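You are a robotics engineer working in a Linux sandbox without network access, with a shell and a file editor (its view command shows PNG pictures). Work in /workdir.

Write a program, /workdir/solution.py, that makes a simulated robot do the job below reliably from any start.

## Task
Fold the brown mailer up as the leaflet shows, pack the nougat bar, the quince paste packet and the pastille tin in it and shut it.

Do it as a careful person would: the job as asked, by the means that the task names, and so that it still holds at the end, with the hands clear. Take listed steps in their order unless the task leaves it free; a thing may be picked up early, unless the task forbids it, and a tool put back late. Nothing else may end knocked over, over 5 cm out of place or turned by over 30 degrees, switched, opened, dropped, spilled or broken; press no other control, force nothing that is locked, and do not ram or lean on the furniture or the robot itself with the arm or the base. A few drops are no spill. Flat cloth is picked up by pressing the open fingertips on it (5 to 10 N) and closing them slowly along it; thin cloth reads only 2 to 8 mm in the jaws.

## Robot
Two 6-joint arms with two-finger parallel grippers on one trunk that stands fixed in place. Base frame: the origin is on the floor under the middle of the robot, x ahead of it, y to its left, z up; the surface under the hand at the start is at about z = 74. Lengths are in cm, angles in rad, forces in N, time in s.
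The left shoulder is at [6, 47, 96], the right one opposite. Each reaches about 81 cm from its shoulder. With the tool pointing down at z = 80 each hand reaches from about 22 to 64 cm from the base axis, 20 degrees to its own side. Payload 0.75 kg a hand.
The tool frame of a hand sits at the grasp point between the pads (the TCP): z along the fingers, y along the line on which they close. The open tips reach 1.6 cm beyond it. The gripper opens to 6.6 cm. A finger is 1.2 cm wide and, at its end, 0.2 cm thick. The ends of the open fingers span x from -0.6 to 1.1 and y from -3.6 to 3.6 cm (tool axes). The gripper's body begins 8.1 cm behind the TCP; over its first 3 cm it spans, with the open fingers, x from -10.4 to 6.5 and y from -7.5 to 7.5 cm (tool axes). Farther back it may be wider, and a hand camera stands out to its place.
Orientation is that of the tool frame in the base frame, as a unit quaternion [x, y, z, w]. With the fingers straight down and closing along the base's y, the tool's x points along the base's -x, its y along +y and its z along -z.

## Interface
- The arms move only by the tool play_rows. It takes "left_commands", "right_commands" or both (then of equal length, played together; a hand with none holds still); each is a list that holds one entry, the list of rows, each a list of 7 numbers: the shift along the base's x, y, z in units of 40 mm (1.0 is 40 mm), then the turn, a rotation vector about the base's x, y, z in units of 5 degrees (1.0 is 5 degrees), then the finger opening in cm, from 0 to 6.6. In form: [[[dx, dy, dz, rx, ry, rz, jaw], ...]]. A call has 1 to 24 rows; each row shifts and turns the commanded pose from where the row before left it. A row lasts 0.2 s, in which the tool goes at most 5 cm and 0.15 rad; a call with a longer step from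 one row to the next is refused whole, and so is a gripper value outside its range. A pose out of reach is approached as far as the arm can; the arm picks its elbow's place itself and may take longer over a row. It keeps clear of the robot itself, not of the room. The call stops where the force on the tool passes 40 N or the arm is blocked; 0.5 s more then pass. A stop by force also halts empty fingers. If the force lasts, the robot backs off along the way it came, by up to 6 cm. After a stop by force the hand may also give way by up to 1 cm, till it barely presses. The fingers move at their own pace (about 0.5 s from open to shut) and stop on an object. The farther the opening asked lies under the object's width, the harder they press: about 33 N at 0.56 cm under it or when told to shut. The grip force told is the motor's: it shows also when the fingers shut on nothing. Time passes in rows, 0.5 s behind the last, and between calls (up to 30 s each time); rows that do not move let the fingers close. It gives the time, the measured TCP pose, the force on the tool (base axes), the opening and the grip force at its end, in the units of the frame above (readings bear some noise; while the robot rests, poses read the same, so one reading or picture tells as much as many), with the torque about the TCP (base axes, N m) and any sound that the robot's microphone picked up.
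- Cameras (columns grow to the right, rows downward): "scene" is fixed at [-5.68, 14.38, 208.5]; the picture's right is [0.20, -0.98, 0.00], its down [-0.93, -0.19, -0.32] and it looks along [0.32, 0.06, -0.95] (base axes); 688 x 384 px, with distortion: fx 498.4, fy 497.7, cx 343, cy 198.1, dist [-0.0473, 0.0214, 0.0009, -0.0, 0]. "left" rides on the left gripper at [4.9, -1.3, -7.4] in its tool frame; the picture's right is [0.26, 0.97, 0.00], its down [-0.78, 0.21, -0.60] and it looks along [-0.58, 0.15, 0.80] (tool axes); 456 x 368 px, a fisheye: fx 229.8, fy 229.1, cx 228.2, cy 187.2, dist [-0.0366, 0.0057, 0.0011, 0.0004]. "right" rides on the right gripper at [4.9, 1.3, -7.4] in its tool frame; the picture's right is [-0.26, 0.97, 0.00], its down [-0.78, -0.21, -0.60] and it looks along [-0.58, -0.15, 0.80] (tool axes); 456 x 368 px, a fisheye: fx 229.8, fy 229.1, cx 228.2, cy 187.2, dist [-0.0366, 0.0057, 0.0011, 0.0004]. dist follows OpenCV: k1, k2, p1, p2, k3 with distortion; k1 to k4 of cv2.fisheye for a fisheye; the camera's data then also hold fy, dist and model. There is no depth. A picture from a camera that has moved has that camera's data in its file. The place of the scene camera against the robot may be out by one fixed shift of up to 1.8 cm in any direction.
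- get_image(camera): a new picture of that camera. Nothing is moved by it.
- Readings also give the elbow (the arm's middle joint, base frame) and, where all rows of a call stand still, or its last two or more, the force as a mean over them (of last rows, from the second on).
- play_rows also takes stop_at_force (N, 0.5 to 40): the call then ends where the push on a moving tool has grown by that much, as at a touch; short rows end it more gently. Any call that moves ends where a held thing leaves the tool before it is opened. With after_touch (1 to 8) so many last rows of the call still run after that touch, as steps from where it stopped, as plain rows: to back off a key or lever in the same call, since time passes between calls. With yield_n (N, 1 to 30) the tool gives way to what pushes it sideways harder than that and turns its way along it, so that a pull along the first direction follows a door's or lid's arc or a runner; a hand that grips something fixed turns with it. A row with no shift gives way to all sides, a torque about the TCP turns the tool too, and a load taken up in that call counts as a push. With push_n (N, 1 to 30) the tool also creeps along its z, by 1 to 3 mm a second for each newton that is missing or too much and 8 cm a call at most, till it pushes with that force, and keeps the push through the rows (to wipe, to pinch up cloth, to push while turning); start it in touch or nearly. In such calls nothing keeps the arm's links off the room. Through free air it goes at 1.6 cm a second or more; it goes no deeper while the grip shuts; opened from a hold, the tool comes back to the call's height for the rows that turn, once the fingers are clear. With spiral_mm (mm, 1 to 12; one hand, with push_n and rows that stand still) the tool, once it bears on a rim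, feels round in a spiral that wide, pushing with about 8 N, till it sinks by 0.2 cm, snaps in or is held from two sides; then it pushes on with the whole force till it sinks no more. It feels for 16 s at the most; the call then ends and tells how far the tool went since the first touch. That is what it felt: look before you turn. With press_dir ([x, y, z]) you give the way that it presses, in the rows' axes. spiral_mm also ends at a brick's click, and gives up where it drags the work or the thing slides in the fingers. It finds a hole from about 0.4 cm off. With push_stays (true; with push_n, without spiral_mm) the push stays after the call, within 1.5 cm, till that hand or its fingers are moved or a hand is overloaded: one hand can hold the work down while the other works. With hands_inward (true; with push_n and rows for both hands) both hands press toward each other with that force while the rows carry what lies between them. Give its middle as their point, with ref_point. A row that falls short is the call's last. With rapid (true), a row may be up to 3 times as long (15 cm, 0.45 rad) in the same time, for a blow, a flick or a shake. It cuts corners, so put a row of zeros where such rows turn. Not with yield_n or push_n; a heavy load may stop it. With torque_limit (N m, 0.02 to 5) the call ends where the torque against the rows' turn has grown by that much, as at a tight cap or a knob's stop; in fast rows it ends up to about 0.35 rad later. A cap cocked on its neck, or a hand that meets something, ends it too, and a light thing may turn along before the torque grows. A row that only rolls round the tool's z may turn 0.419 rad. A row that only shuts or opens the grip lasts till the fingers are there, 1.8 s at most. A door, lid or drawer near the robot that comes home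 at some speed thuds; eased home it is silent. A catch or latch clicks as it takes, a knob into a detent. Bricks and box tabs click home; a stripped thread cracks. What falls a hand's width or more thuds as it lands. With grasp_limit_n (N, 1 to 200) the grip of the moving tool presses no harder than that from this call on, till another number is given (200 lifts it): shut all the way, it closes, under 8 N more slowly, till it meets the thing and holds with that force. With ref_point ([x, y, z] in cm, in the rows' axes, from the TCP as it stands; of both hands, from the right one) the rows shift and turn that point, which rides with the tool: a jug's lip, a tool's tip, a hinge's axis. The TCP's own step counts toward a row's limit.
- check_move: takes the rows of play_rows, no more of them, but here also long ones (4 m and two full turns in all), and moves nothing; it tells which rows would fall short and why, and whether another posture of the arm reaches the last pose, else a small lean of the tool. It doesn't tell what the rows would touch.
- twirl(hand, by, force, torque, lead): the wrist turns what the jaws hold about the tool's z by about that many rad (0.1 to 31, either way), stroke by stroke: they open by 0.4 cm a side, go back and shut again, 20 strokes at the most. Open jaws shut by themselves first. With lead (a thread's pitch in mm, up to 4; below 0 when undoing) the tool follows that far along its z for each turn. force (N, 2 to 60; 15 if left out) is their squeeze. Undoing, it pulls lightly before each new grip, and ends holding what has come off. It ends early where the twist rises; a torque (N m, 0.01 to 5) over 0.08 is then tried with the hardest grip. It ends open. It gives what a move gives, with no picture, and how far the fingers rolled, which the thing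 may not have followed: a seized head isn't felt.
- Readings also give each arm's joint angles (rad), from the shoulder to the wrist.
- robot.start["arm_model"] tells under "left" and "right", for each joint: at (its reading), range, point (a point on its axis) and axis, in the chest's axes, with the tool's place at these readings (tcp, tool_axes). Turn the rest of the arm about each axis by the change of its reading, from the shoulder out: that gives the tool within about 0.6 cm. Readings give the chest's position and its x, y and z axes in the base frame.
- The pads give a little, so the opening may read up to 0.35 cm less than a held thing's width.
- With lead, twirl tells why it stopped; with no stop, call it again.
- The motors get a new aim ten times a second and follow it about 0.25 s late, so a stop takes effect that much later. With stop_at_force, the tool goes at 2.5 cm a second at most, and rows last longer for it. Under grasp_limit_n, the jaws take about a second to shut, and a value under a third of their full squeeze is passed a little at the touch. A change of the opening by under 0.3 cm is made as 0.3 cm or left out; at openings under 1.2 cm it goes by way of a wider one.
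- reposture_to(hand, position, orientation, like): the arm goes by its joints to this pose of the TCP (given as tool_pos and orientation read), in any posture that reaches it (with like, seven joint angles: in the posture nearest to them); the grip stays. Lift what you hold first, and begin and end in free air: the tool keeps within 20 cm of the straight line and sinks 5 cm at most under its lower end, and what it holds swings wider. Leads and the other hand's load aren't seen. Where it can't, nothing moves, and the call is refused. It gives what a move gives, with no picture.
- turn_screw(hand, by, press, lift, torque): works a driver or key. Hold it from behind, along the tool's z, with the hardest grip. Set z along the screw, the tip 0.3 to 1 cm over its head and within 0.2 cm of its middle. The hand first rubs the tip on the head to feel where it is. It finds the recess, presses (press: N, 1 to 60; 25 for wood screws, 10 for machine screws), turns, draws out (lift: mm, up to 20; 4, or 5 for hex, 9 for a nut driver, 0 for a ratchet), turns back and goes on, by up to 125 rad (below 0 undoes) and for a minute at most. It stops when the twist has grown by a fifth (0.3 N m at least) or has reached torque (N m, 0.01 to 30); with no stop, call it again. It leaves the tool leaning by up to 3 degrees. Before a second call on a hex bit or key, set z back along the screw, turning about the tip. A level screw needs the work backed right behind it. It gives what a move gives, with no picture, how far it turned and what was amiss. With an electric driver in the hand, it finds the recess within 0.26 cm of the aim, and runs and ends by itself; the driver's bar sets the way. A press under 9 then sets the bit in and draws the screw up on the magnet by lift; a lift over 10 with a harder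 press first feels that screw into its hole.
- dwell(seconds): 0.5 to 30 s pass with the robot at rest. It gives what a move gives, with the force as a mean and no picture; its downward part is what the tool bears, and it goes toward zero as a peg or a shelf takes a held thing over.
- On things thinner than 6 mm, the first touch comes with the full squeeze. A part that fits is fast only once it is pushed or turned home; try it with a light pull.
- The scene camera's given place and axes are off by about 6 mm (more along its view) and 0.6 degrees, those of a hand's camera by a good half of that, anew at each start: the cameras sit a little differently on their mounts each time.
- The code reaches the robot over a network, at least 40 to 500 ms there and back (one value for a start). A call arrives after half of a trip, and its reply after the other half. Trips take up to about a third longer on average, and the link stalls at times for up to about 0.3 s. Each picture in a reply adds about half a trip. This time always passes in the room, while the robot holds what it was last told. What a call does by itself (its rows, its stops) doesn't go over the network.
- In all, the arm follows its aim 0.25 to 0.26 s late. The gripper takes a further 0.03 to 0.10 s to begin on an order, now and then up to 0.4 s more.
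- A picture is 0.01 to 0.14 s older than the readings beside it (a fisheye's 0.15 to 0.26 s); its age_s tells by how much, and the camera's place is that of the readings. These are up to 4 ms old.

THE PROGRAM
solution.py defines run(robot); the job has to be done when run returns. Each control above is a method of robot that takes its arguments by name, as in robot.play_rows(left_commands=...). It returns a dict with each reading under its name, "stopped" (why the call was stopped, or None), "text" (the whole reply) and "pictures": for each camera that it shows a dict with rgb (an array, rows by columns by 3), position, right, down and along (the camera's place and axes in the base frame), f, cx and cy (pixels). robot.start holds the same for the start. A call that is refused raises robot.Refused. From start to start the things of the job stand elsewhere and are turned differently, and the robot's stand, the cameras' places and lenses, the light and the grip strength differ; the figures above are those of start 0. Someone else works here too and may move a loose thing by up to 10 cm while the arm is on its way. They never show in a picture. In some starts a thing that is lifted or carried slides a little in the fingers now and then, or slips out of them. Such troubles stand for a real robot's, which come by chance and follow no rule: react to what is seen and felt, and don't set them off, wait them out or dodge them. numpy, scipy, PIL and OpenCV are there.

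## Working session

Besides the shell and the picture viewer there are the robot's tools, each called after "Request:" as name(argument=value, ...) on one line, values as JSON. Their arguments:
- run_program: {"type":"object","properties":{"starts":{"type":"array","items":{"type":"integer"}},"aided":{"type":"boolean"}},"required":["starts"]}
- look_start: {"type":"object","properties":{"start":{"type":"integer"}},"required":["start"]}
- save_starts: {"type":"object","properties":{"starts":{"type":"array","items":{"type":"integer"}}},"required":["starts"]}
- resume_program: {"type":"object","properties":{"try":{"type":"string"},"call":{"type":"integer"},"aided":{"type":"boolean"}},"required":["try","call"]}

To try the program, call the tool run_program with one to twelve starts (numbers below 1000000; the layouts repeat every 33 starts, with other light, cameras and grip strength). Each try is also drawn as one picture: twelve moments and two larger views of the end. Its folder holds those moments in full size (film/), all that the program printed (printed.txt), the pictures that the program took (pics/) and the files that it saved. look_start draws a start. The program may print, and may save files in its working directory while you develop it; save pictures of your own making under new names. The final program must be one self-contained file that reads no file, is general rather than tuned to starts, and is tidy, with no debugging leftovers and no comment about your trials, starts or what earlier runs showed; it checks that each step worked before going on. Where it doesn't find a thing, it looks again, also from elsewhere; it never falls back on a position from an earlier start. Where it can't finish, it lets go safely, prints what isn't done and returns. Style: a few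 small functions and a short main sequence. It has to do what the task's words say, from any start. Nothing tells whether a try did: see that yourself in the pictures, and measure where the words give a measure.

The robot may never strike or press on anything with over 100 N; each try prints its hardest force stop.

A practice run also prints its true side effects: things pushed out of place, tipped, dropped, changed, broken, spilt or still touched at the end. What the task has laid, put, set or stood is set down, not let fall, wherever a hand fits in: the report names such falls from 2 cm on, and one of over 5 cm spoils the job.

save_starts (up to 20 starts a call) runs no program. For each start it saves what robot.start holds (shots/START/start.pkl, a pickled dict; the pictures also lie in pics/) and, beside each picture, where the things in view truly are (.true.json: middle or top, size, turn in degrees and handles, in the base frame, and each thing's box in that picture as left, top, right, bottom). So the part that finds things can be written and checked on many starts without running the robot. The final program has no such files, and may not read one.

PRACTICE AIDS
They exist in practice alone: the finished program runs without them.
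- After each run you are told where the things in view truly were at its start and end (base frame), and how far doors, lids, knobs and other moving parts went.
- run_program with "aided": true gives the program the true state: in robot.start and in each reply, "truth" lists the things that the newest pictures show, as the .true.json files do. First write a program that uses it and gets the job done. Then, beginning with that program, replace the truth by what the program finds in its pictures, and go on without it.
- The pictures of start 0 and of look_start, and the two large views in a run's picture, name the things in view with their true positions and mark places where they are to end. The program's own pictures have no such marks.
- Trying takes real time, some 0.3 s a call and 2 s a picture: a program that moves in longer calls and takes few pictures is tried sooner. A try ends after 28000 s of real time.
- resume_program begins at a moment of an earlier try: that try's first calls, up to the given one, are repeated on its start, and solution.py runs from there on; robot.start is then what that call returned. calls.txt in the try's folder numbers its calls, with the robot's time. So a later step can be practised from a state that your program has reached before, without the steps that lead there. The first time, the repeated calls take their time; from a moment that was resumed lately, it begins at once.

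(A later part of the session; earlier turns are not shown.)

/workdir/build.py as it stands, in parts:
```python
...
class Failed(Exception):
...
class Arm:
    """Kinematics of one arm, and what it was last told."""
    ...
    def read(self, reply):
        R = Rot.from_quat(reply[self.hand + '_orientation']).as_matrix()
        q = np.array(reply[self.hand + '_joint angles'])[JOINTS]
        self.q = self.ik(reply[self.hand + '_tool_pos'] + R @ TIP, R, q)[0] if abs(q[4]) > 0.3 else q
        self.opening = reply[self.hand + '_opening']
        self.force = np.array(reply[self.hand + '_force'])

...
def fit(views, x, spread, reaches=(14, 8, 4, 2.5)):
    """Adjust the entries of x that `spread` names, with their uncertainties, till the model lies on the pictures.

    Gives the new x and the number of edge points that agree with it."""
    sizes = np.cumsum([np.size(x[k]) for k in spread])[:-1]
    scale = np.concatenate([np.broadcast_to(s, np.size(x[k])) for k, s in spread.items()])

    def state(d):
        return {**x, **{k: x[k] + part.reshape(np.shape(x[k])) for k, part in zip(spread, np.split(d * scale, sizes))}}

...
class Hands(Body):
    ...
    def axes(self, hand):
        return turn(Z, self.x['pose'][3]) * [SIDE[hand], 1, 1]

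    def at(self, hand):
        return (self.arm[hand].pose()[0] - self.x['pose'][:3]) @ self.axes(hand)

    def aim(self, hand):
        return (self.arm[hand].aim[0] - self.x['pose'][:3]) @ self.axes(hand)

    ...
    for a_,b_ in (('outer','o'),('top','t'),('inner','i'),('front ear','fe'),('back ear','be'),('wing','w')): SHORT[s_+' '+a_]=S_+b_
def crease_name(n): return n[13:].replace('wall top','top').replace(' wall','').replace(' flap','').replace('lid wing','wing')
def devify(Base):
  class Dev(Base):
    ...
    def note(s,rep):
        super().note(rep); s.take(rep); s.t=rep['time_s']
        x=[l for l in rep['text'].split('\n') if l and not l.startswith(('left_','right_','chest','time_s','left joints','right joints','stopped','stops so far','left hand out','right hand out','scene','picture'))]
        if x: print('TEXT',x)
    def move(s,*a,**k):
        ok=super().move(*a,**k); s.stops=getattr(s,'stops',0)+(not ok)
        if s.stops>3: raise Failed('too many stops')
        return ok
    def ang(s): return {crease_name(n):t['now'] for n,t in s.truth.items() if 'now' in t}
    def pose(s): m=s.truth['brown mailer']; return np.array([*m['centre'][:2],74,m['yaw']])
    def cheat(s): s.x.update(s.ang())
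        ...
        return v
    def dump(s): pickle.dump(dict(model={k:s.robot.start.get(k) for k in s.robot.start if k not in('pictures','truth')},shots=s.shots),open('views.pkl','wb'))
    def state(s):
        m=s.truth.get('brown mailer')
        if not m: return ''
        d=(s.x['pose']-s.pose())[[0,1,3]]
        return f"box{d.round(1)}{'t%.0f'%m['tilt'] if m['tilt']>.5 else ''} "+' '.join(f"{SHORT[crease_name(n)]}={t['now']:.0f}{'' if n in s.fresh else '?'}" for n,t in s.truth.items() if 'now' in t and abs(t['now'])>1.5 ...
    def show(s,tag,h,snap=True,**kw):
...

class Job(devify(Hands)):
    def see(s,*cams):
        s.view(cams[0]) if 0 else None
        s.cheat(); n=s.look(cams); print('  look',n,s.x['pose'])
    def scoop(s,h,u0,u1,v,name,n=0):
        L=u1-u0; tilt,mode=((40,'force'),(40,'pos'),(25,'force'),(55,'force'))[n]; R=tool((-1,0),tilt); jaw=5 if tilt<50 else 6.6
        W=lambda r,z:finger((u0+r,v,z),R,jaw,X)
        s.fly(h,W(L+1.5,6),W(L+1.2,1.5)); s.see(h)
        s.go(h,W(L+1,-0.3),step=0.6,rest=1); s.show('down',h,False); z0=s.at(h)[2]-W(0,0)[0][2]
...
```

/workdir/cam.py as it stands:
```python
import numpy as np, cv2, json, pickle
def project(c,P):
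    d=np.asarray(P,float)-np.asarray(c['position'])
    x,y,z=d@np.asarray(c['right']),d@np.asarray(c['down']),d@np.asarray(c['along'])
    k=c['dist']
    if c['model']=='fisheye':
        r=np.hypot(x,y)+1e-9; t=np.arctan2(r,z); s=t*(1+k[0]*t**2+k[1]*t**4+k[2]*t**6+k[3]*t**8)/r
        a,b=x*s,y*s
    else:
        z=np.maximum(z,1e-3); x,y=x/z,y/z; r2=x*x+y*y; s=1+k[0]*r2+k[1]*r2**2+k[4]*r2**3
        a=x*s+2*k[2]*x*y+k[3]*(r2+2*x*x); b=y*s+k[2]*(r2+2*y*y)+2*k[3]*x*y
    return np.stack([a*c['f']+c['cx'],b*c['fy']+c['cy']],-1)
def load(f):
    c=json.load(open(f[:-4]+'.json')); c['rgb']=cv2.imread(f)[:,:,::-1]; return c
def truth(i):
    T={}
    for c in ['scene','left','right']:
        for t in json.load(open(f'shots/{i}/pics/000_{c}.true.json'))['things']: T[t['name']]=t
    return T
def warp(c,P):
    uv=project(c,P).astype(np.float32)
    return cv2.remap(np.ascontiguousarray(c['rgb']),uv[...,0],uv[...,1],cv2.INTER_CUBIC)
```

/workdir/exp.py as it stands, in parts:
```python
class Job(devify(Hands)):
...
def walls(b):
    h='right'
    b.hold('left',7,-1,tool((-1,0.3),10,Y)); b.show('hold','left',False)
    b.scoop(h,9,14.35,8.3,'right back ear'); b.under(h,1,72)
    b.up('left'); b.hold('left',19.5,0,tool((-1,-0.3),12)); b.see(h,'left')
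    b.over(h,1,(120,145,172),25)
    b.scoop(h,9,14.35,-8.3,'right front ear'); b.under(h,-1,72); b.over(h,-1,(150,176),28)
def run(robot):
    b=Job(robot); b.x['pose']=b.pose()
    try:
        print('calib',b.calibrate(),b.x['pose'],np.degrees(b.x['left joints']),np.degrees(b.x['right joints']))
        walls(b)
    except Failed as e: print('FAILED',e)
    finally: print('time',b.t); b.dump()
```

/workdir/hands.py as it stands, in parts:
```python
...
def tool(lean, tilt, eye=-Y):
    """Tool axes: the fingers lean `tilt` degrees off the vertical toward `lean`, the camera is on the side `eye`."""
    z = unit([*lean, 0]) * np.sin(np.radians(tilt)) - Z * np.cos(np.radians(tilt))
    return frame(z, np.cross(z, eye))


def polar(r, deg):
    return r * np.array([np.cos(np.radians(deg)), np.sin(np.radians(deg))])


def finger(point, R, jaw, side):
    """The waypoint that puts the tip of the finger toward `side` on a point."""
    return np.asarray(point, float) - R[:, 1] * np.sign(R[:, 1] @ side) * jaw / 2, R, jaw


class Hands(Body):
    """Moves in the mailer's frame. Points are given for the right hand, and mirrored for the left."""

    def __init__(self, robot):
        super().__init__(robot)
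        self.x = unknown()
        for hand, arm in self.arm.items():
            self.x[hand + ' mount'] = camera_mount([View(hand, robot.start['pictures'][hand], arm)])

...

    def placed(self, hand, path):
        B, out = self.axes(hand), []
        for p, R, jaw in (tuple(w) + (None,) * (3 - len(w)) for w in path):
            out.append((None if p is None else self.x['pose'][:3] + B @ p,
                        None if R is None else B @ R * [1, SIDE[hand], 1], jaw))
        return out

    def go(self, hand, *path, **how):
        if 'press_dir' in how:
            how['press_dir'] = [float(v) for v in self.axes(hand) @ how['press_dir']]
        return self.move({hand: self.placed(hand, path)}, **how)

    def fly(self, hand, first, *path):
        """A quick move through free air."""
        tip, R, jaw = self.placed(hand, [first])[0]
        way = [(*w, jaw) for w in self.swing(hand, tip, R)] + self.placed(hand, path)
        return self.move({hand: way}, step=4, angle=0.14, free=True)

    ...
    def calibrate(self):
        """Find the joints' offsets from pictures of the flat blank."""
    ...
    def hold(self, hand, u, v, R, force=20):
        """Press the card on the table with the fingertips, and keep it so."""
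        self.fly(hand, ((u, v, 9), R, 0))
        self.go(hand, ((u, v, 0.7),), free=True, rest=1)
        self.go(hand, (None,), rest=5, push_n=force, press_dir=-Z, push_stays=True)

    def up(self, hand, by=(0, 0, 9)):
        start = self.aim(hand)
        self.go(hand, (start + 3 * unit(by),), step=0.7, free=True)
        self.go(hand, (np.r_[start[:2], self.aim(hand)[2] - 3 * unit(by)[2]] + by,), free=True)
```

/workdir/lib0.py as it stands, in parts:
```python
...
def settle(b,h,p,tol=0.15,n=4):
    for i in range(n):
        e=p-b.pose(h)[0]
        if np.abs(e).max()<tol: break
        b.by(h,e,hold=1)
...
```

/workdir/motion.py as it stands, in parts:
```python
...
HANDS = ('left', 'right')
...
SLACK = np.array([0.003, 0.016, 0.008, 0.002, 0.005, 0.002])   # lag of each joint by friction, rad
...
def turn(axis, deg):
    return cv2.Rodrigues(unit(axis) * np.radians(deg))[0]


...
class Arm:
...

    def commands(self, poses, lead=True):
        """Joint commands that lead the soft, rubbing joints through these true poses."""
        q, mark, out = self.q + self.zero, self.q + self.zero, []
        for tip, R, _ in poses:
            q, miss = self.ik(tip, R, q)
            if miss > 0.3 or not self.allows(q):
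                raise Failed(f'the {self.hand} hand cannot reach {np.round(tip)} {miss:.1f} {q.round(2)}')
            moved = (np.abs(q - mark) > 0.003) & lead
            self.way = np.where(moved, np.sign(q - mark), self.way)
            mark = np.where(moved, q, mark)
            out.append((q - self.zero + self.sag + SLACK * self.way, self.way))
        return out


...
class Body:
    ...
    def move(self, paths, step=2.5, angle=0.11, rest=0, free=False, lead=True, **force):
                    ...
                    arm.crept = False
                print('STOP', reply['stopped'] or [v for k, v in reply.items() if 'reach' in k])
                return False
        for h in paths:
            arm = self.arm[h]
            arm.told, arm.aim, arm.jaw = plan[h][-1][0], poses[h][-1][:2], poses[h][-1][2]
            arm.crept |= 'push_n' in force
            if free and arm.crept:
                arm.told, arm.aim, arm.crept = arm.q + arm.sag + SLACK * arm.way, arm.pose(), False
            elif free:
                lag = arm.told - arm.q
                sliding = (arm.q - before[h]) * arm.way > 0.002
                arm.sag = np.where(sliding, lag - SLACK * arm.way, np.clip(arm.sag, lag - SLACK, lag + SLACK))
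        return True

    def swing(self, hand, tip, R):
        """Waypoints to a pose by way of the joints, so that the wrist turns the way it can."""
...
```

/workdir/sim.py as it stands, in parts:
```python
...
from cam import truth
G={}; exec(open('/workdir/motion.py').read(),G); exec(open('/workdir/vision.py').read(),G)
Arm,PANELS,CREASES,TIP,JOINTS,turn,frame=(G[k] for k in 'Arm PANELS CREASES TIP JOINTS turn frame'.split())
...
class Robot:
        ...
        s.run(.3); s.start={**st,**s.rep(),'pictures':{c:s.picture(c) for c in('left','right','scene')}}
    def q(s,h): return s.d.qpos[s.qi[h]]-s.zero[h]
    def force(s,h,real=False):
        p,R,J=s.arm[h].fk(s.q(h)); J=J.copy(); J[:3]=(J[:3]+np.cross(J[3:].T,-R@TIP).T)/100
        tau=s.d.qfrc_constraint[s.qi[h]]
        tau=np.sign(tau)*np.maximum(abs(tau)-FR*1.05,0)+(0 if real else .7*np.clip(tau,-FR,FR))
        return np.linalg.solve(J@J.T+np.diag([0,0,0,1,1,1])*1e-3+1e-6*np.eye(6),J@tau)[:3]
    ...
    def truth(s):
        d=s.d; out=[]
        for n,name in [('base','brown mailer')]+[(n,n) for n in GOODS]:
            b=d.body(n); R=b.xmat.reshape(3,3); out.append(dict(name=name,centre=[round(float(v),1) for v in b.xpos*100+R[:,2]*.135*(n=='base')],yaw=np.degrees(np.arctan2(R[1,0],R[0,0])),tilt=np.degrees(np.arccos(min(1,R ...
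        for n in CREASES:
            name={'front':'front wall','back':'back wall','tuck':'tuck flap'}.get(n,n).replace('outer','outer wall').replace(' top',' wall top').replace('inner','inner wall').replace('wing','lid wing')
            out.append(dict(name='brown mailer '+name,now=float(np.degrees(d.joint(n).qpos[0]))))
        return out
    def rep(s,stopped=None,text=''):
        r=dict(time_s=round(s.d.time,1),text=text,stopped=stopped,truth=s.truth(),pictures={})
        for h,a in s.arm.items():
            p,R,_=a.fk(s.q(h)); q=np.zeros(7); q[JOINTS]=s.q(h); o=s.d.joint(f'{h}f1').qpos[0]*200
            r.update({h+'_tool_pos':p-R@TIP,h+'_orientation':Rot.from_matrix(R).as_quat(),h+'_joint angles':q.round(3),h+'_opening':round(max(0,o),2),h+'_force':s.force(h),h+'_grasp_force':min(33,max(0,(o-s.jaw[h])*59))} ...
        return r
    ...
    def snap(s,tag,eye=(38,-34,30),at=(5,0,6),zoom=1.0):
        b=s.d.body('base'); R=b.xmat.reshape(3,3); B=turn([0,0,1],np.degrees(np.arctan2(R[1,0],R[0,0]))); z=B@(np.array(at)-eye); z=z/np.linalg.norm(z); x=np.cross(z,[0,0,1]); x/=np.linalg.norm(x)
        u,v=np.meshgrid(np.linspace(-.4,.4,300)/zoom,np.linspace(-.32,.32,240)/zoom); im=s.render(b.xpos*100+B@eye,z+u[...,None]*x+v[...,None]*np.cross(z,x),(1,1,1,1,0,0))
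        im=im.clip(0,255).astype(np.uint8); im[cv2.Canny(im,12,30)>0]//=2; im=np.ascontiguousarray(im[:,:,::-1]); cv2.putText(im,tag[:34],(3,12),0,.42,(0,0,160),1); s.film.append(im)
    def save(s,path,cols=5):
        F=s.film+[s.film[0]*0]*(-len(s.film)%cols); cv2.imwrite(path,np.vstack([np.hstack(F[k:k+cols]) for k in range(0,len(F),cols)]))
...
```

```bash
cd /workdir
cat > dev.py <<'E'
import builtins, pickle, copy, base64, zlib
np.set_printoptions(suppress=True,precision=2,linewidth=200)
LOG=open('log.txt','w')
def print(*a):
    builtins.print(*a,file=LOG,flush=True)
    if globals().get('ECHO'): builtins.print(*a)
SHORT={'front':'F','back':'B','lid':'lid','tuck':'tuck'}
for s_,S_ in (('left','L'),('right','R')):
    for a_,b_ in (('outer','o'),('top','t'),('inner','i'),('front ear','fe'),('back ear','be'),('wing','w')): SHORT[s_+' '+a_]=S_+b_
def crease_name(n): return n[13:].replace('wall top','top').replace(' wall','').replace(' flap','').replace('lid wing','wing')
def devify(Base):
  class Dev(Base):
    def __init__(s,robot):
        s.truth={}; s.fresh=set(); s.t=0; s.calls=0; s.shots=[]; s.marks={}; s.stops=0; s.take(robot.start); s.model={k:robot.start.get(k) for k in robot.start if k not in('pictures','truth')}; super().__init__(robot)
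    def take(s,rep):
        s.fresh=set()
        for t in rep.get('truth',[]) or []: s.truth[t['name']]=t; s.fresh.add(t['name'])
    def note(s,rep):
        super().note(rep); s.take(rep); s.t=rep['time_s']; s.calls+=1
        x=[l for l in rep['text'].split('\n') if l and not l.startswith(('left_','right_','chest','time_s','left joints','right joints','stopped','stops so far','left hand out','right hand out','scene','picture'))]
        if x: print('TEXT',x)
    def move(s,*a,**k):
        ok=super().move(*a,**k); s.stops+=(not ok)
        if s.stops>globals().get('STOPS',3): raise Failed('too many stops')
        return ok
    def ang(s): return {crease_name(n):t['now'] for n,t in s.truth.items() if 'now' in t}
    def pose(s): m=s.truth['brown mailer']; return np.array([*m['centre'][:2],74,m['yaw']])
    def cheat(s): s.x.update(s.ang())
    def view(s,c):
        v=super().view(c)
        if not hasattr(s.robot,'snap'):
            s.shots.append(dict(cam=c,pic={**v.data,'rgb':cv2.imencode('.png',np.asarray(v.data['rgb']))[1]},q=getattr(v,'q',None),opening=getattr(v,'opening',None),x=dict(s.x),ang=s.ang(),fresh={crease_name(n) for n in s.fresh},truth=dict(s.truth),t=s.t,tag=getattr(s,'tag','')))
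        return v
    def mark(s,name):
        d={k:v for k,v in s.__dict__.items() if k not in('robot','arm','shots','marks')}; d['heard']=''
        s.marks[name]=copy.deepcopy(dict(job=d,arm={h:a.__dict__ for h,a in s.arm.items()})); print('==',name,'call',s.calls,'t',s.t)
        if hasattr(s.robot,'snap'): s.robot.store(name,s.marks[name])
    @classmethod
    def restore(cls,robot,mark):
        s=cls.__new__(cls); s.__dict__.update(mark['job']); s.robot=robot; s.shots=[]; s.marks={}; s.arm={}; s.stops=0
        for h,d in mark['arm'].items(): s.arm[h]=Arm.__new__(Arm); s.arm[h].__dict__.update(d)
        return s
    def dump(s): pickle.dump(dict(model=s.model,shots=s.shots),open('views.pkl','wb')); pickle.dump(s.marks,open('marks.pkl','wb'))
    def state(s):
        m=s.truth.get('brown mailer')
        if not m: return ''
        d=(s.x['pose']-s.pose())[[0,1,3]]
        return f"box{d.round(1)}{'t%.0f'%m['tilt'] if m['tilt']>.5 else ''} "+' '.join(f"{SHORT[crease_name(n)]}={t['now']:.0f}{'' if n in s.fresh else '?'}" for n,t in s.truth.items() if 'now' in t and abs(t['now'])>1.5)
    def show(s,tag,h,snap=True,**kw):
        a=s.arm[h]; s.tag=tag
        print(tag,h[0],s.at(h).round(1),'e',(s.at(h)-s.aim(h)).round(1),'F',(a.force@s.axes(h)).round(),s.state())
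        if snap and hasattr(s.robot,'snap'): s.robot.snap(tag,**kw)
  return Dev
def play(Job,robot,STEPS):
    R=globals().get('RESUME'); names=[n for n,_ in STEPS]; last=globals().get('LAST') or names[-1]
    b=Job.restore(robot,R[1]) if R else Job(robot)
    try:
        for name,step in STEPS[names.index(R[0]) if R else 0:names.index(last)+1]: b.mark(name); step(b)
        b.mark((names+['end'])[names.index(last)+1])
    except Failed as e: print('FAILED',e)
    except Exception:
        import traceback; print(traceback.format_exc())
    finally: print('time',b.t); b.dump()
E
cat > loc.py <<'E'
"""python loc.py START [x,y,yaw|-] [par=val ...] [at=STEP to=STEP]: build and run on my stand-in"""
import sim,sys,time,os,traceback,pickle
PARTS=open('parts').read().split(); src='\n\n'.join(open(p).read() for p in PARTS); open('build.py','w').write(src)
def val(v):
    try: return eval(v,{},{})
    except Exception: return v
a=sys.argv[1:]; pose=eval(a[1]) if len(a)>1 and a[1]!='-' else None; par={k:val(v) for k,v in(x.split('=') for x in a[2:])}
r=sim.Robot(int(a[0]),par,pose); r.key=f"/workdir/tmp/ck_{par.get('ck',a[0])}_"; os.chdir('tmp'); G={'ECHO':par.get('echo',1),'PAR':par,'LAST':par.get('to')}; t=time.time()
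if 'at' in par: G['RESUME']=par['at'],r.load(par['at'])
try: exec(compile(src,'/workdir/build.py','exec'),G); G['run'](r)
except Exception: traceback.print_exc()
print('real',round(time.time()-t),'calls',r.n,'hardest',round(r.hard))
if r.film: r.film=r.film[par.get('f0',0):][:30]; r.save(par.get('out','a')+'.png',6)
E
cat > mk.py <<'E'
"""python mk.py [RUN STEP] [to=STEP] [NAME=val]: write solution.py (dev build), to be resumed from that run's mark"""
import sys,pickle,base64,zlib
a=[x for x in sys.argv[1:] if '=' not in x]; kw=dict(x.split('=') for x in sys.argv[1:] if '=' in x)
src='\n\n'.join(open(p).read() for p in open('parts').read().split())+f"\nLAST={kw.pop('to',None)!r}\n"+''.join(f'{k}={v}\n' for k,v in kw.items())
if a:
    m=pickle.load(open(f'runs/{a[0]}/marks.pkl','rb'))[a[1]]; print('resume at call',m['job']['calls'],'t',m['job']['t'])
    src+=f"RESUME={a[1]!r},pickle.loads(zlib.decompress(base64.b64decode({base64.b64encode(zlib.compress(pickle.dumps(m)))!r})))\n"
open('solution.py','w').write(src)
E
python - <<'E'
s=open('/workdir/sim.py').read()
s=s.replace("    def q(s,h): return","""    def store(s,name,mark):
        d=s.d; pickle.dump((mark,{k:getattr(d,k).copy() for k in('qpos','qvel','ctrl','eq_active','qacc_warmstart')},d.time,s.top,s.cmd,s.qc,s.jaw),open(s.key+name+'.pkl','wb'))
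    def load(s,name):
        mark,D,s.d.time,s.top,s.cmd,s.qc,s.jaw=pickle.load(open(s.key+name+'.pkl','rb'))
        for k,v in D.items(): getattr(s.d,k)[:]=v
        s.m.qpos_spring[s.ci]=s.par['keep']*s.top; mujoco.mj_forward(s.m,s.d); return mark
    def q(s,h): return""")
open('/workdir/sim.py','w').write(s)
E
head -30 runs/013_start6/calls.txt | cut -c1-200; grep -v "^ *$" runs/012_start6/log.txt | cut -c1-170 | tail -42
python - <<'E'
import sys; sys.path.insert(0,'/workdir')
from cam import truth
for i in range(33):
    T=truth(i); m=T['brown mailer']; print(i,m['centre'][:2],m['yaw'],*[(n[0],[round(v) for v in T[n]['centre'][:2]],round(T[n]['yaw'])) for n in('nougat bar','quince paste packet','pastille tin') if n in T])
E
```

```text
1 3.0 s play_rows
2 7.0 s play_rows
3 8.7 s play_rows
4 10.5 s play_rows
5 13.5 s play_rows
6 15.2 s play_rows
7 16.4 s play_rows
8 18.5 s play_rows
9 20.2 s play_rows
10 22.1 s play_rows
11 22.3 s get_image
12 22.6 s get_image
13 27.4 s play_rows
14 28.9 s play_rows
15 30.4 s play_rows
16 31.8 s play_rows
17 33.7 s play_rows
18 37.2 s play_rows
19 39.7 s play_rows
20 41.8 s play_rows
21 42.7 s play_rows
22 43.6 s play_rows
23 45.0 s play_rows
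24 46.9 s play_rows
25 49.3 s play_rows
26 51.8 s play_rows
27 54.2 s play_rows
28 56.7 s play_rows
29 59.4 s play_rows
30 63.6 s play_rows
hold l p [-4.9  0.   0.6] e [ 0.5  0.4 -0.2] F [ -9. -10.  28.] box [34.4, 12.0, 74.1] -94 t0 
scoop pos 1.5 20 3
down r p [22.5 -0.   0.7] e [ 0.1 -0.  -0.4] F [ 5. -6.  6.] box [34.4, 12.0, 74.1] -94 t0 
in r p [21.1  0.1  0.6] e [ 1.1  0.6 -0.5] F [ 27. -14.  18.] box [34.5, 12.1, 74.1] -93 t0 
up 1.6 r p [21.1  0.1  0.7] e [ 1.1  0.5 -1.4] F [17. -7.  2.] box [34.5, 12.1, 74.1] -93 t0 
up 2.6 r p [21.2 -0.2  0.8] e [ 1.2  0.2 -2.4] F [ 6. -1. -6.] box [34.5, 12.1, 74.1] -93 t0 
up 3.6 r p [21.2 -0.2  1.4] e [ 1.3  0.2 -2.8] F [ 6.  1. -8.] box [34.5, 12.1, 74.1] -93 t0 Ro=2 Rt=1
up 4.6 r p [21.  -0.3  2.3] e [ 1.4  0.2 -2.8] F [ 9. -1. -8.] box [34.5, 12.1, 74.1] -93 t0 Ro=2 Rt=5 Ri=5
up 5.6 r p [20.6 -0.3  3.1] e [ 1.6  0.2 -3. ] F [12. -3. -7.] box [34.5, 12.1, 74.1] -93 t0 Rt=11 Ri=11
up 6.4 r p [20.1 -0.1  4.1] e [ 1.6  0.3 -2.9] F [16. -6. -2.] box [34.5, 12.1, 74.1] -93 t0 Rt=14 Ri=19
off r p [22.4 -0.4  6.6] e [-0.   0.1 -1.8] F [-10.   7.  -5.] box [34.5, 12.1, 74.1] -93 t0 Ri=5
scoop pos 2.2 20 3
down r p [22.3  0.   0.7] e [-0.1  0.  -0.5] F [ 5. -4.  6.] box [34.5, 12.1, 74.1] -93 t0 Ri=5
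STOP stopped in row 8 (right hand): the force on the tool passed its limit at 40 N (the readings are from after the stop); the commanded pose is now the measured one
in r p [21.1  0.2  0.7] e [0. 0. 0.] F [-0.  3.  4.] box [34.6, 12.2, 74.1] -93 t0 Ri=5
up 1.6 r p [21.   0.2  1.5] e [-0.3  0.6 -0.6] F [10. -6.  2.] box [35.0, 14.2, 74.2] -93 t0 Ro=2 Ri=7
up 2.6 r p [21.4  0.1  1.4] e [ 0.1  0.5 -1.7] F [ 5. -2. -4.] box [35.0, 14.2, 74.2] -93 t0 Ri=7
up 3.6 r p [21.3 -0.   1.9] e [ 0.1  0.4 -2.3] F [ 3. -2. -8.] box [35.0, 14.2, 74.2] -93 t0 Ri=7
up 4.6 r p [21.   0.1  2.8] e [ 0.2  0.5 -2.3] F [ 3. -2. -7.] box [35.0, 14.2, 74.2] -93 t0 Ri=7
up 5.6 r p [20.5  0.1  3.8] e [ 0.1  0.5 -2.4] F [ 3. -1. -7.] box [35.0, 14.2, 74.2] -93 t0 Ri=7
up 6.4 r p [19.8  0.1  4.6] e [ 0.   0.5 -2.4] F [ 4. -1. -7.] box [35.0, 14.2, 74.2] -93 t0 Ri=7
off r p [23.   0.3  7. ] e [-0.8  0.7 -1.5] F [-10.   7.  -4.] box [35.0, 14.2, 74.2] -93 t0 Ri=7
scoop force 8 45 0
down r p [23.8  0.3  0.7] e [-0.1  0.3 -0. ] F [ 3. -4. -1.] box [35.0, 14.2, 74.2] -93 t0 Ri=7
in r p [22.6  0.5  1.5] e [-1.1  0.9  0.9] F [10. -7.  5.] box [35.1, 15.4, 74.1] -92 t0 Rt=2 Ri=9
up 1.6 r p [22.7  0.7  1.7] e [-1.9  0.6  0. ] F [ 8. -4.  1.] box [35.4, 16.2, 74.1] -94 t0 Ro=1 Rt=2 Ri=9
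up 2.6 r p [22.7  0.7  2.1] e [-3.1  0.3 -0.5] F [ 7. -2. -2.] box [36.1, 17.4, 74.1] -96 t0 Ro=3 Rt=3 Ri=9
up 3.6 r p [22.6  0.5  2.8] e [-4.3  0.1 -0.9] F [ 6. -2. -3.] box [36.7, 18.6, 74.1] -97 t0 Ro=4 Rt=4 Ri=11
up 4.6 r p [22.5  0.5  3.7] e [-5.6 -0.  -1. ] F [ 7. -2. -3.] box [37.2, 20.0, 74.1] -98 t0 Ro=6 Rt=6 Ri=13
up 5.6 r p [22.   0.8  4.9] e [-7.  -0.4 -0.7] F [ 8. -2. -2.] box [37.8, 21.4, 74.1] -100 t0 Ro=10 Rt=9 Ri=16
off r p [25.4  1.3  6.4] e [-7.6 -0.3 -0.8] F [-11.   5.  -7.] box [37.8, 21.4, 74.2] -100 t0 Ri=6
scoop pos 1.5 45 0
down r p [23.8  0.   0.4] e [-0.1  0.  -0.3] F [13. -7. 10.] box [37.8, 21.4, 74.2] -100 t0 Ri=6
in r p [22.7  0.6  0.4] e [ 0.4  0.7 -0.3] F [21. -6. 18.] box [38.5, 22.3, 74.2] -101 t0 Ri=6
up 1.6 r p [22.8  0.5  0.3] e [ 0.3  0.7 -1.3] F [7. 0. 2.] box [38.6, 22.4, 74.1] -101 t0 Ri=6
up 2.6 r p [23.   0.2  0.3] e [ 0.5  0.5 -2.4] F [-3.  4. -8.] box [38.6, 22.4, 74.1] -101 t0 Ri=6
up 3.6 r p [22.9 -0.   1.1] e [ 0.5  0.2 -2.6] F [-4.  3. -8.] box [38.6, 22.4, 74.1] -101 t0 Ro=1 Ri=6
up 4.6 r p [22.8 -0.1  1.7] e [ 0.8  0.1 -2.9] F [ 3.  0. -6.] box [38.6, 22.4, 74.1] -101 t0 Ro=3 Rt=1 Ri=7
up 5.6 r p [22.5 -0.1  2.4] e [ 1.   0.2 -3.2] F [ 5. -1. -5.] box [38.6, 22.4, 74.2] -101 t0 Ro=3 Rt=5 Ri=11
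up 6.4 r p [22.2 -0.1  3.3] e [ 0.9  0.3 -3.2] F [ 5. -0. -6.] box [38.8, 22.7, 74.1] -101 t0 Ro=3 Rt=9 Ri=16
off r p [25.2  0.1  5.8] e [-0.1  0.4 -2.2] F [-12.   4.  -8.] box [38.8, 22.8, 74.2] -101 t0 Ri=6
time 91.8
0 [30.6, 9.8] -79.0 ('n', [44, 36], -155) ('q', [45, -9], -15) ('p', [41, 48], -3)
1 [29.4, -6.3] -148.0 ('n', [44, 13], -145) ('q', [32, -39], -62) ('p', [55, -10], -98)
2 [30.7, 9.2] -84.0 ('n', [35, 50], -110) ('q', [30, -20], 104) ('p', [45, 52], 9)
3 [27.5, 10.9] -89.0 ('n', [31, 43], -17) ('q', [32, -21], 86) ('p', [32, 55], 125)
4 [31.5, -9.8] -142.0 ('n', [50, 18], -140) ('q', [30, -42], -97) ('p', [63, 8], -126)
5 [27.2, 13.0] -120.0 ('n', [40, 40], -30) ('q', [32, -19], -135) ('p', [37, 57], -84)
6 [34.0, 12.4] -94.0 ('n', [26, 46], 12) ('q', [24, -17], -137) ('p', [41, 44], 46)
7 [29.0, 13.3] -61.0 ('n', [36, 43], -31) ('q', [36, -23], 156) ('p', [35, 58], 106)
8 [25.5, 13.0] -78.0 ('n', [27, 50], 117) ('q', [44, -8], 132) ('p', [35, 43], -88)
9 [24.7, 17.3] -89.0 ('n', [44, 48], 109) ('q', [46, -20], -150) ('p', [49, 35], 175)
10 [30.1, -4.1] -130.0 ('n', [61, -6], 155) ('q', [25, -42], 110) ('p', [56, 5], 66)
11 [30.4, 11.7] -84.0 ('n', [25, 46], 41) ('q', [42, -17], -169) ('p', [41, 38], 26)
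12 [28.5, 10.8] -101.0 ('n', [31, 48], -54) ('q', [45, -14], -43) ('p', [48, 38], -113)
13 [28.9, 10.9] -103.0 ('n', [48, 37], 97) ('q', [34, -18], 140) ('p', [28, 53], 154)
14 [31.2, 9.8] -99.0 ('n', [46, 37], 0) ('q', [34, -18], -174) ('p', [34, 41], -171)
15 [24.4, 22.3] -77.0 ('n', [31, 44], -113) ('q', [25, -19], -62) ('p', [45, 40], -48)
16 [26.8, 9.8] -114.0 ('n', [38, 50], -70) ('q', [44, -15], 159) ('p', [41, 36], 130)
17 [28.7, 8.9] -67.0 ('n', [29, 44], -95) ('q', [28, -17], -12) ('p', [42, 36], 60)
18 [29.3, 23.0] -113.0 ('n', [30, 46], -111) ('q', [28, -18], -105) ('p', [46, 55], -117)
19 [27.8, 8.9] -65.0 ('n', [41, 42], -34) ('q', [28, -18], 163) ('p', [24, 40], -42)
20 [28.6, 10.5] -80.0 ('n', [26, 50], 110) ('q', [34, -19], -68) ('p', [40, 39], -161)
21 [29.7, 8.6] -73.0 ('n', [25, 48], 92) ('q', [51, -13], 6) ('p', [43, 46], 168)
22 [32.0, 4.1] -103.0 ('n', [45, 34], 1) ('q', [37, -23], 104) ('p', [35, 47], -84)
23 [23.6, 16.8] -83.0 ('n', [28, 46], -154) ('q', [45, -18], 108) ('p', [49, 42], -25)
24 [27.8, 9.2] -100.0 ('n', [41, 38], -112) ('q', [50, -17], 109) ('p', [29, 57], 47)
25 [28.0, 14.6] -117.0 ('n', [36, 47], 1) ('q', [40, -22], -68) ('p', [49, 37], -124)
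26 [35.4, 8.8] -106.0 ('n', [24, 37], -24) ('q', [24, -23], -14) ('p', [45, 45], -174)
27 [32.0, 11.8] -77.0 ('n', [31, 56], 132) ('q', [36, -22], -59) ('p', [42, 39], -84)
28 [31.4, 22.6] -124.0 ('n', [33, 57], 174) ('q', [27, -20], 41) ('p', [49, 42], -23)
29 [26.0, 20.1] -93.0 ('n', [35, 47], 14) ('q', [34, -14], 14) ('p', [42, 39], -162)
30 [31.2, -11.0] -159.0 ('n', [63, 8], 20) ('q', [25, -43], -121) ('p', [58, -13], 37)
31 [26.1, 13.1] -96.0 ('n', [27, 52], -143) ('q', [48, -11], -113) ('p', [41, 35], -69)
32 [30.3, 16.0] -88.0 ('n', [40, 53], 121) ('q', [39, -16], -90) ('p', [46, 37], 72)
```

```bash
cd /workdir && cat > exp.py <<'E'
WORK=np.array([36,0,74,-90.])
def ramp(a,*knots): return [np.interp(a,[k[0] for k in knots],[k[i] for k in knots]) for i in range(1,len(knots[0]))]
class Job(devify(Hands)):
    def see(s,*cams):
        vs=[s.view(c) for c in cams]; s.cheat(); s.x,n=fit(vs,s.x,{'pose':[.7,.7,.1,2]}); d=s.x['pose']-s.pose(); print('  look',n,d)
        if np.abs(d[:2]).max()>.6 or abs(d[3])>2.5: s.x['pose']=s.pose(); print('  LOST')
    def both(s,make,**how): return s.move({h:s.placed(h,make(h)) for h in HANDS},**how)
    def drag(s,goal):
        R=tool((-1,0),18); s.move({h:[(*w,0) for w in s.swing(h,*s.placed(h,[((14,0,6),R)])[0][:2])] for h in HANDS},step=4,angle=.14,free=True)
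        s.both(lambda h:[((14,0,0.7),)],free=True,rest=1); s.both(lambda h:[(None,)],rest=4,push_n=6,press_dir=[0,0,-1]); s.show('press','left',False)
        start=s.x['pose']; path={h:[] for h in HANDS}
        for t in np.linspace(0,1,6)[1:]:
            s.x['pose']=start+t*(goal-start)
            for h in HANDS: path[h]+=s.placed(h,[((14,0,0.7),R)])
        s.move(path,step=1.2,rest=1,push_n=6,press_dir=[0,0,-1]); s.show('dragged','left'); s.show('dragged','right',False)
        s.both(lambda h:[((14,0,4),)],step=1,free=True); s.both(lambda h:[((15,0,10),None,6.6)],free=True); s.x['pose']=s.pose(); s.see(*HANDS)
    def scoop(s,h,hinge,out,L,R,jaw,name,to,n=0):
        W=lambda r,z:finger(np.r_[np.add(hinge,r*out[:2]),z],R,jaw,out)
        s.fly(h,W(L+1,6),W(L+.8,1.2)); s.see(h)
        s.go(h,W(L+.7,.3),step=.5,free=True); s.go(h,(None,),rest=3,push_n=2,press_dir=-Z); s.show('down',h,False)
        s.go(h,W(L-.1,.5),step=.3,lead=False); s.go(h,(None,),rest=3,push_n=6,press_dir=-out); s.show('in',h,False)
        a=0; z0=s.at(h)[2]
        while s.at(h)[2]-z0<polar(L,to)[1] and a<to+25:
            a+=12; s.go(h,W(*polar(L-.1,a)+[0,.8]),step=.3,push_n=6,press_dir=-out); s.show(f'scoop {a}',h,False)
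        s.view(h); s.show('scooped',h)
        tip=s.at(h)+R[:,1]*np.sign(R[:,1]@out)*jaw/2; r,z=(tip[:2]-hinge)@out[:2],tip[2]
        s.arm[h].settle()
        if s.ang()[name]>to/4: return r,z
        s.go(h,W(L+1,z+2),step=1,free=True)
        if n==2: raise Failed('scoop')
        return s.scoop(h,hinge,out,L,R,jaw,name,to,n+1)
def back_pose(a,jaw=6.6,u=7):
    r,tilt,pitch=ramp(a,(0,8.8,50,0),(15,8.8,64,0),(30,8,78,5),(50,7,86,10),(100,6.8,86,12),(120,6.4,110,25),(145,6,150,15),(178,5.6,180,0))
    R=turn(X,a)@turn(Z,pitch*(a<=100))@tool((-1,0),tilt)
    if a>100: R=turn(X,a)@turn(Y,tilt-90)@turn(Z,pitch)@tool((-1,0),90)
    p=polar(r,a)+polar(.135,a-90)
    return np.array([u,5.65+p[0],p[1]+.135])-R[:,1]*np.sign(R[:,1]@turn(X,a)@(X-Z*np.sign(135-a)*0+(-Z if a<135 else -2*X)))*jaw/2,R,jaw
def place(b): print('calib',b.calibrate(),b.x['pose']-b.pose(),np.degrees(b.x['left joints']),np.degrees(b.x['right joints'])); b.drag(WORK)
def wing(b):
    h='right'; b.hold('left',7,15,tool((-1,0),22)); b.show('hold','left',False)
    R=tool((-1,0),50); W=lambda *p:finger(p,R,6.6,X)
    r,z=b.scoop(h,(8.25,18.5),X,5.65,R,6.6,'right wing',15)
    b.go(h,W(11.5,18,1.0),W(10,16.5,.4),step=.5); b.show('under',h)
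    b.up('left'); b.hold('left',7,-3.5,tool((-1,0),25)); b.show('hold','left',False)
    b.go(h,W(8.5,15,.2),W(7,14.45,.3),step=.5); b.show('under',h)
def back1(b):
    h='right'
    for a0,a1 in((0,30),(30,60),(60,90)):
        b.go(h,*[back_pose(a) for a in np.linspace(a0,a1,7)[1:]],step=.8); b.show(f'back {a1}',h)
    b.view('left'); b.see('left','right'); b.go(h,back_pose(90,.27),step=.5); b.go(h,(None,None,0),rest=2); b.show('pinch',h)
    b.up('left',(5,0,8)); b.hold('left',20,0,tool((-1,0),15)); b.show('hold','left',False); b.go(h,back_pose(90),step=.5)
def back2(b):
    h='right'; a0=90
    for a1 in(120,145,165,178):
        b.go(h,*[back_pose(a) for a in np.linspace(a0,a1,7)[1:]],step=.8,rest=1); b.show(f'back {a1}',h); a0=a1
    b.view('left'); b.view('scene')
    for a1 in(120,90,70,55):
        b.go(h,*[back_pose(a) for a in np.linspace(a0,a1,7)[1:]],step=1.2,rest=2); b.show(f'back {a1}',h); a0=a1
    b.go(h,back_pose(55,u=17),step=1.5); b.up(h,(3,0,6)); b.view(h); b.view('left'); b.show('out',h)
def front(b):
    h='right'; b.up('left'); b.hold('left',7,3,tool((-1,.4),28,Y)); b.show('hold','left',False)
    r,z=b.scoop(h,(6,-5.65),-Y,6.45,tool((0,1),4,-X),3,'front',35)
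    def W(a):
        r,tilt=ramp(a,(40,6.2,4),(70,5.3,10),(110,5,20),(150,5,15),(180,5,10)); p=polar(r,a)+polar(.135,a-90)
        return finger((6,-5.65-p[0],p[1]+.135),tool((0,1),tilt,-X),3,-Y)
    a0=np.degrees(np.arctan2(z,r))+5
    for a1 in(90,135,160,180,110,60):
        b.go(h,*[W(a) for a in np.linspace(a0,a1,7)],step=.8,rest=1); b.show(f'front {a1}',h); a0=a1
    b.up(h); b.view(h); b.show('out',h)
def ears(b,h):
    for w in(1,-1):
        R=tool((-1,0),52)
        def W(a,z=2.2): p=polar(3.6,a)+polar(.7,a-90)*(1 if a<60 else .5); return (9+p[0],w*(5.65-p[1]),z),R,0
        b.fly(h,((17,w*8.5,8),R,0),((16.5,w*8.5,2.5),)); b.go(h,((12.6,w*8.2,2.2),),free=True); a0=0
        for a1 in(60,110,150):
            b.go(h,*[W(a) for a in np.linspace(a0,a1,6)],step=.8,rest=1); b.show(f'ear {a1}',h,at=(5,0,3),zoom=1.4); a0=a1
        b.go(h,*[W(a) for a in(120,90)],((14,w*2.5,2.5),),((17,w*2.5,6),),step=1.2); b.view(h); b.show('out',h,at=(5,0,3),zoom=1.4)
def side(b,h):
    b.see(h); kw=dict(eye=(8,-45,16),at=(10,0,4),zoom=1.5)
    r,z=b.scoop(h,(16.2,0),X,6.7,tool((-1,0),35),4,h+' inner',25)
    W=lambda u,z,tilt,jaw,side=X:finger((u,0,z),tool((-1,0),tilt),jaw,side)
    for p in((19.5,4.5,40,4),(16,7.5,40,4),(12,9.5,35,4),(8,9.5,25,4),(5,7,12,4)): b.go(h,W(*p),step=.7); b.show('over',h,**kw)
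    b.go(h,W(5,7,12,0),step=.5); b.go(h,W(5,7,0,0),W(5,7.1,-2,5.6,-X),step=.5); b.show('swap',h,**kw)
    for a,outer in((25,10.4),(50,9.7),(70,9.6),(82,9.5)):
        u,z=(8.6,6.5)-polar(4,a); b.go(h,W(u,z,0,outer-u,-X),step=.4,rest=1); b.show(f'roll {a}',h,**kw)
    b.go(h,(None,None,0),rest=4); b.show('pinch',h,**kw); print('opening',b.arm[h].opening)
    b.go(h,(None,None,4),rest=2); b.show('open',h,**kw); b.up(h); b.view(h); b.view('scene'); b.show('out',h)
STEPS=[('place',place),('wing',wing),('back1',back1),('back2',back2),('front',front),('rears',lambda b:ears(b,'right')),('rside',lambda b:side(b,'right'))]
class Start(Job):
    def __init__(s,robot): super().__init__(robot); s.x['pose']=s.pose()
def run(robot): play(Start,robot,STEPS)
E
python - <<'E'
s=open('/workdir/motion.py').read()
s=s.replace('''    def commands(self''','''    def settle(self):
        """Take up the command from where force control has left the hand."""
        self.told, self.aim, self.crept = self.q + self.sag + SLACK * self.way, self.pose(), False

    def commands(self''').replace("arm.told, arm.aim, arm.crept = arm.q + arm.sag + SLACK * arm.way, arm.pose(), False","arm.settle()")
open('/workdir/motion.py','w').write(s)
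s=open('/workdir/exp.py').read()
a=s.index('def back_pose'); b=s.index('def place')
s=s[:a]+'''def back_pose(a,jaw=6.6,u=7):
    r,tilt,pitch=ramp(a,(0,8.8,50,0),(15,8.8,64,0),(30,8,78,5),(50,7,86,10),(100,6.8,86,12),(120,6.6,115,20),(145,6.2,155,15),(178,5.6,183,0))
    R=turn(X,a)@turn(Y,tilt-90)@turn(Z,pitch)@tool((-1,0),90)
    p=polar(r,a)+polar(.135,a-90)
    return np.array([u,5.65+p[0],p[1]+.135])-R[:,1]*np.sign(tool((-1,0),90)[2,1])*-jaw/2,R,jaw
'''+s[b:]
open('/workdir/exp.py','w').write(s)
E
python - <<'E'
import sys; sys.path.insert(0,'/workdir')
exec(open('/workdir/motion.py').read()); exec(open('/workdir/hands.py').read().split('class Hands')[0])
s=open('/workdir/exp.py').read(); exec(s[s.index('def ramp'):s.index('class Job')]); exec(s[s.index('def back_pose'):s.index('def place')])
np.set_printoptions(precision=2,suppress=True)
for a in (0,30,90,120,145,178): p,R,_=back_pose(a); print(a,p,'x',R[:,0],'y',R[:,1],'z',R[:,2])
E
```

```text
0 [ 4.88 14.45  2.53] x [ 0. -1.  0.] y [-0.64  0.    0.77] z [-0.77  0.   -0.64]
30 [ 6.31 11.03  6.81] x [ 0.09 -0.87 -0.48] y [-0.21 -0.49  0.85] z [-0.97  0.03 -0.22]
90 [6.77 2.49 6.97] x [ 0.2  -0.01 -0.98] y [-0.07 -1.    0.  ] z [-0.98  0.07 -0.2 ]
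120 [ 8.39 -0.12  4.42] x [ 0.31  0.6  -0.74] y [ 0.42 -0.78 -0.45] z [-0.85 -0.17 -0.49]
145 [ 9.99 -0.15  2.66] x [ 0.11  0.93 -0.36] y [ 0.91 -0.24 -0.35] z [-0.41 -0.29 -0.87]
178 [10.3   0.06  0.64] x [ 0.    1.   -0.03] y [1.   0.   0.05] z [ 0.05 -0.03 -1.  ]
```

```bash
cd /workdir && timeout 570 python loc.py 6 - to=back2 2>&1 | cut -c1-150
```

```text
== place call 0 t 0
calib 1122 [0.05 0.27 0.   0.38] [ 0.07  0.12 -0.29  0.01  1.33  1.01] [ 0.43  0.95 -0.79  0.22  0.57 -0.86]
press l [14.   0.   0.4] e [-0.   0.  -0.3] F [ 0. -3. 16.] box[0.  0.3 0.4] 
dragged l [14.   0.2  0.4] e [ 0.   0.2 -0.3] F [14. -9. 14.] box[-0.4 -2.5 -2.6] 
dragged r [11.8  1.4  0.2] e [-2.2  1.4 -0.5] F [-20.   9.  12.] box[-0.4 -2.5 -2.6] 
  look 333 [0.17 0.27 0.   0.4 ]
== wing call 17 t 27.5
hold l [ 6.7 15.2  0.4] e [-0.3  0.2 -0.3] F [ 19. -25.  24.] box[0.1 0.4 0.9] 
  look 125 [ 0.09 -0.07 -0.1   0.49]
down r [12.6 18.5  2.6] e [ 0.1  0.  -0.3] F [ 1. -3.  7.] box[ 0.1 -0.1  0.5] 
in r [11.7 18.6  2.5] e [-0.   0.1 -0.5] F [ 13. -18.   9.] box[-0.   0.   0.1] 
scoop 12 r [11.4 18.7  4.1] e [-0.2  0.2 -0.4] F [ 1. 17. -6.] box[-0.1  0.1 -0.2] Rw=15
scooped r [11.4 18.7  4.1] e [-0.2  0.2 -0.4] F [ 1. 17. -6.] box[-0.1  0.1 -0.2] Rw=15
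under r [10.5 18.8  2.6] e [ 2.6  2.3 -0.4] F [27. 26. -1.] box[-0.2 -0.7 -0.8] 
hold l [ 6.7 -3.5  0.5] e [-0.3 -0.  -0.2] F [15. -9. 27.] box[ 1.7 -4.4  0.7] Rw=7
under r [ 6.1 16.6  2.8] e [1.2 2.2 0. ] F [25. -6.  8.] box[ 1.9 -4.6 -2.4] Rw=2
== back1 call 35 t 59.5
back 30 r [ 5.8 10.8  6.9] e [-0.5 -0.2  0. ] F [-2. -0.  6.] box[ 1.9 -4.7 -2.9] Rw=18
back 60 r [6.2 6.2 7.7] e [-0.6 -0.2 -0. ] F [-3. 11. -9.] box[ 1.9 -4.7 -2.9] Rw=18
back 90 r [6.2 2.3 6.9] e [-0.6 -0.2 -0.1] F [ -3.   9. -10.] box[ 1.9 -4.7 -2.9] Rw=18
  look 65 [ 1.21 -4.62 -0.1  -2.54]
  LOST
pinch r [6.4 5.4 7. ] e [-0.6 -0.2  0. ] F [-2. -0.  7.] box[ 0.  0. -0.] Rw=18
hold l [19.8  0.2  0.3] e [-0.2  0.2 -0.4] F [ 7. -7. 29.] box[-0.1 -0.4  0.6] Rw=16
== back2 call 49 t 83.7
back 120 r [ 7.7 -0.3  4.4] e [-0.7 -0.2 -0. ] F [ 2.  1. -7.] box[-0.1 -0.4  0.7] Rw=16
back 145 r [ 9.2 -0.4  2.7] e [-0.8 -0.2  0. ] F [ 11. -11.   6.] box[-0.1 -0.4  0.6] Rw=16
back 165 r [ 9.4 -0.4  1.3] e [-0.8 -0.3  0. ] F [ 13. -11.   5.] box[-0.1 -0.4  0.6] Rw=16
back 178 r [ 9.4 -0.3  0.6] e [-0.9 -0.4 -0. ] F [ 15. -10.   5.] box[-0.1 -0.4  0.6] Rw=16
back 120 r [ 7.7 -0.3  4.4] e [-0.7 -0.1 -0. ] F [-8.  9. -8.] box[-0.1 -0.4  0.6] Rw=16
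back 90 r [6.2 2.3 6.9] e [-0.6 -0.2 -0. ] F [  4. -10.   9.] box[-0.1 -0.4  0.6] Rw=16
back 70 r [6.2 4.8 7.7] e [-0.6 -0.2  0. ] F [  4. -11.   9.] box[-0.2 -0.4  0.6] Rw=16
back 55 r [6.2 6.8 7.7] e [-0.6 -0.3  0. ] F [  4. -12.   9.] box[-0.2 -0.4  0.5] Rw=16
out r [19.8  7.  13.7] e [ 0. -0.  0.] F [-5. 11. -8.] box[-0.2 -0.4  0.5] Rw=16
== front call 64 t 112.7
time 112.7
real 75 calls 64 hardest 39
```

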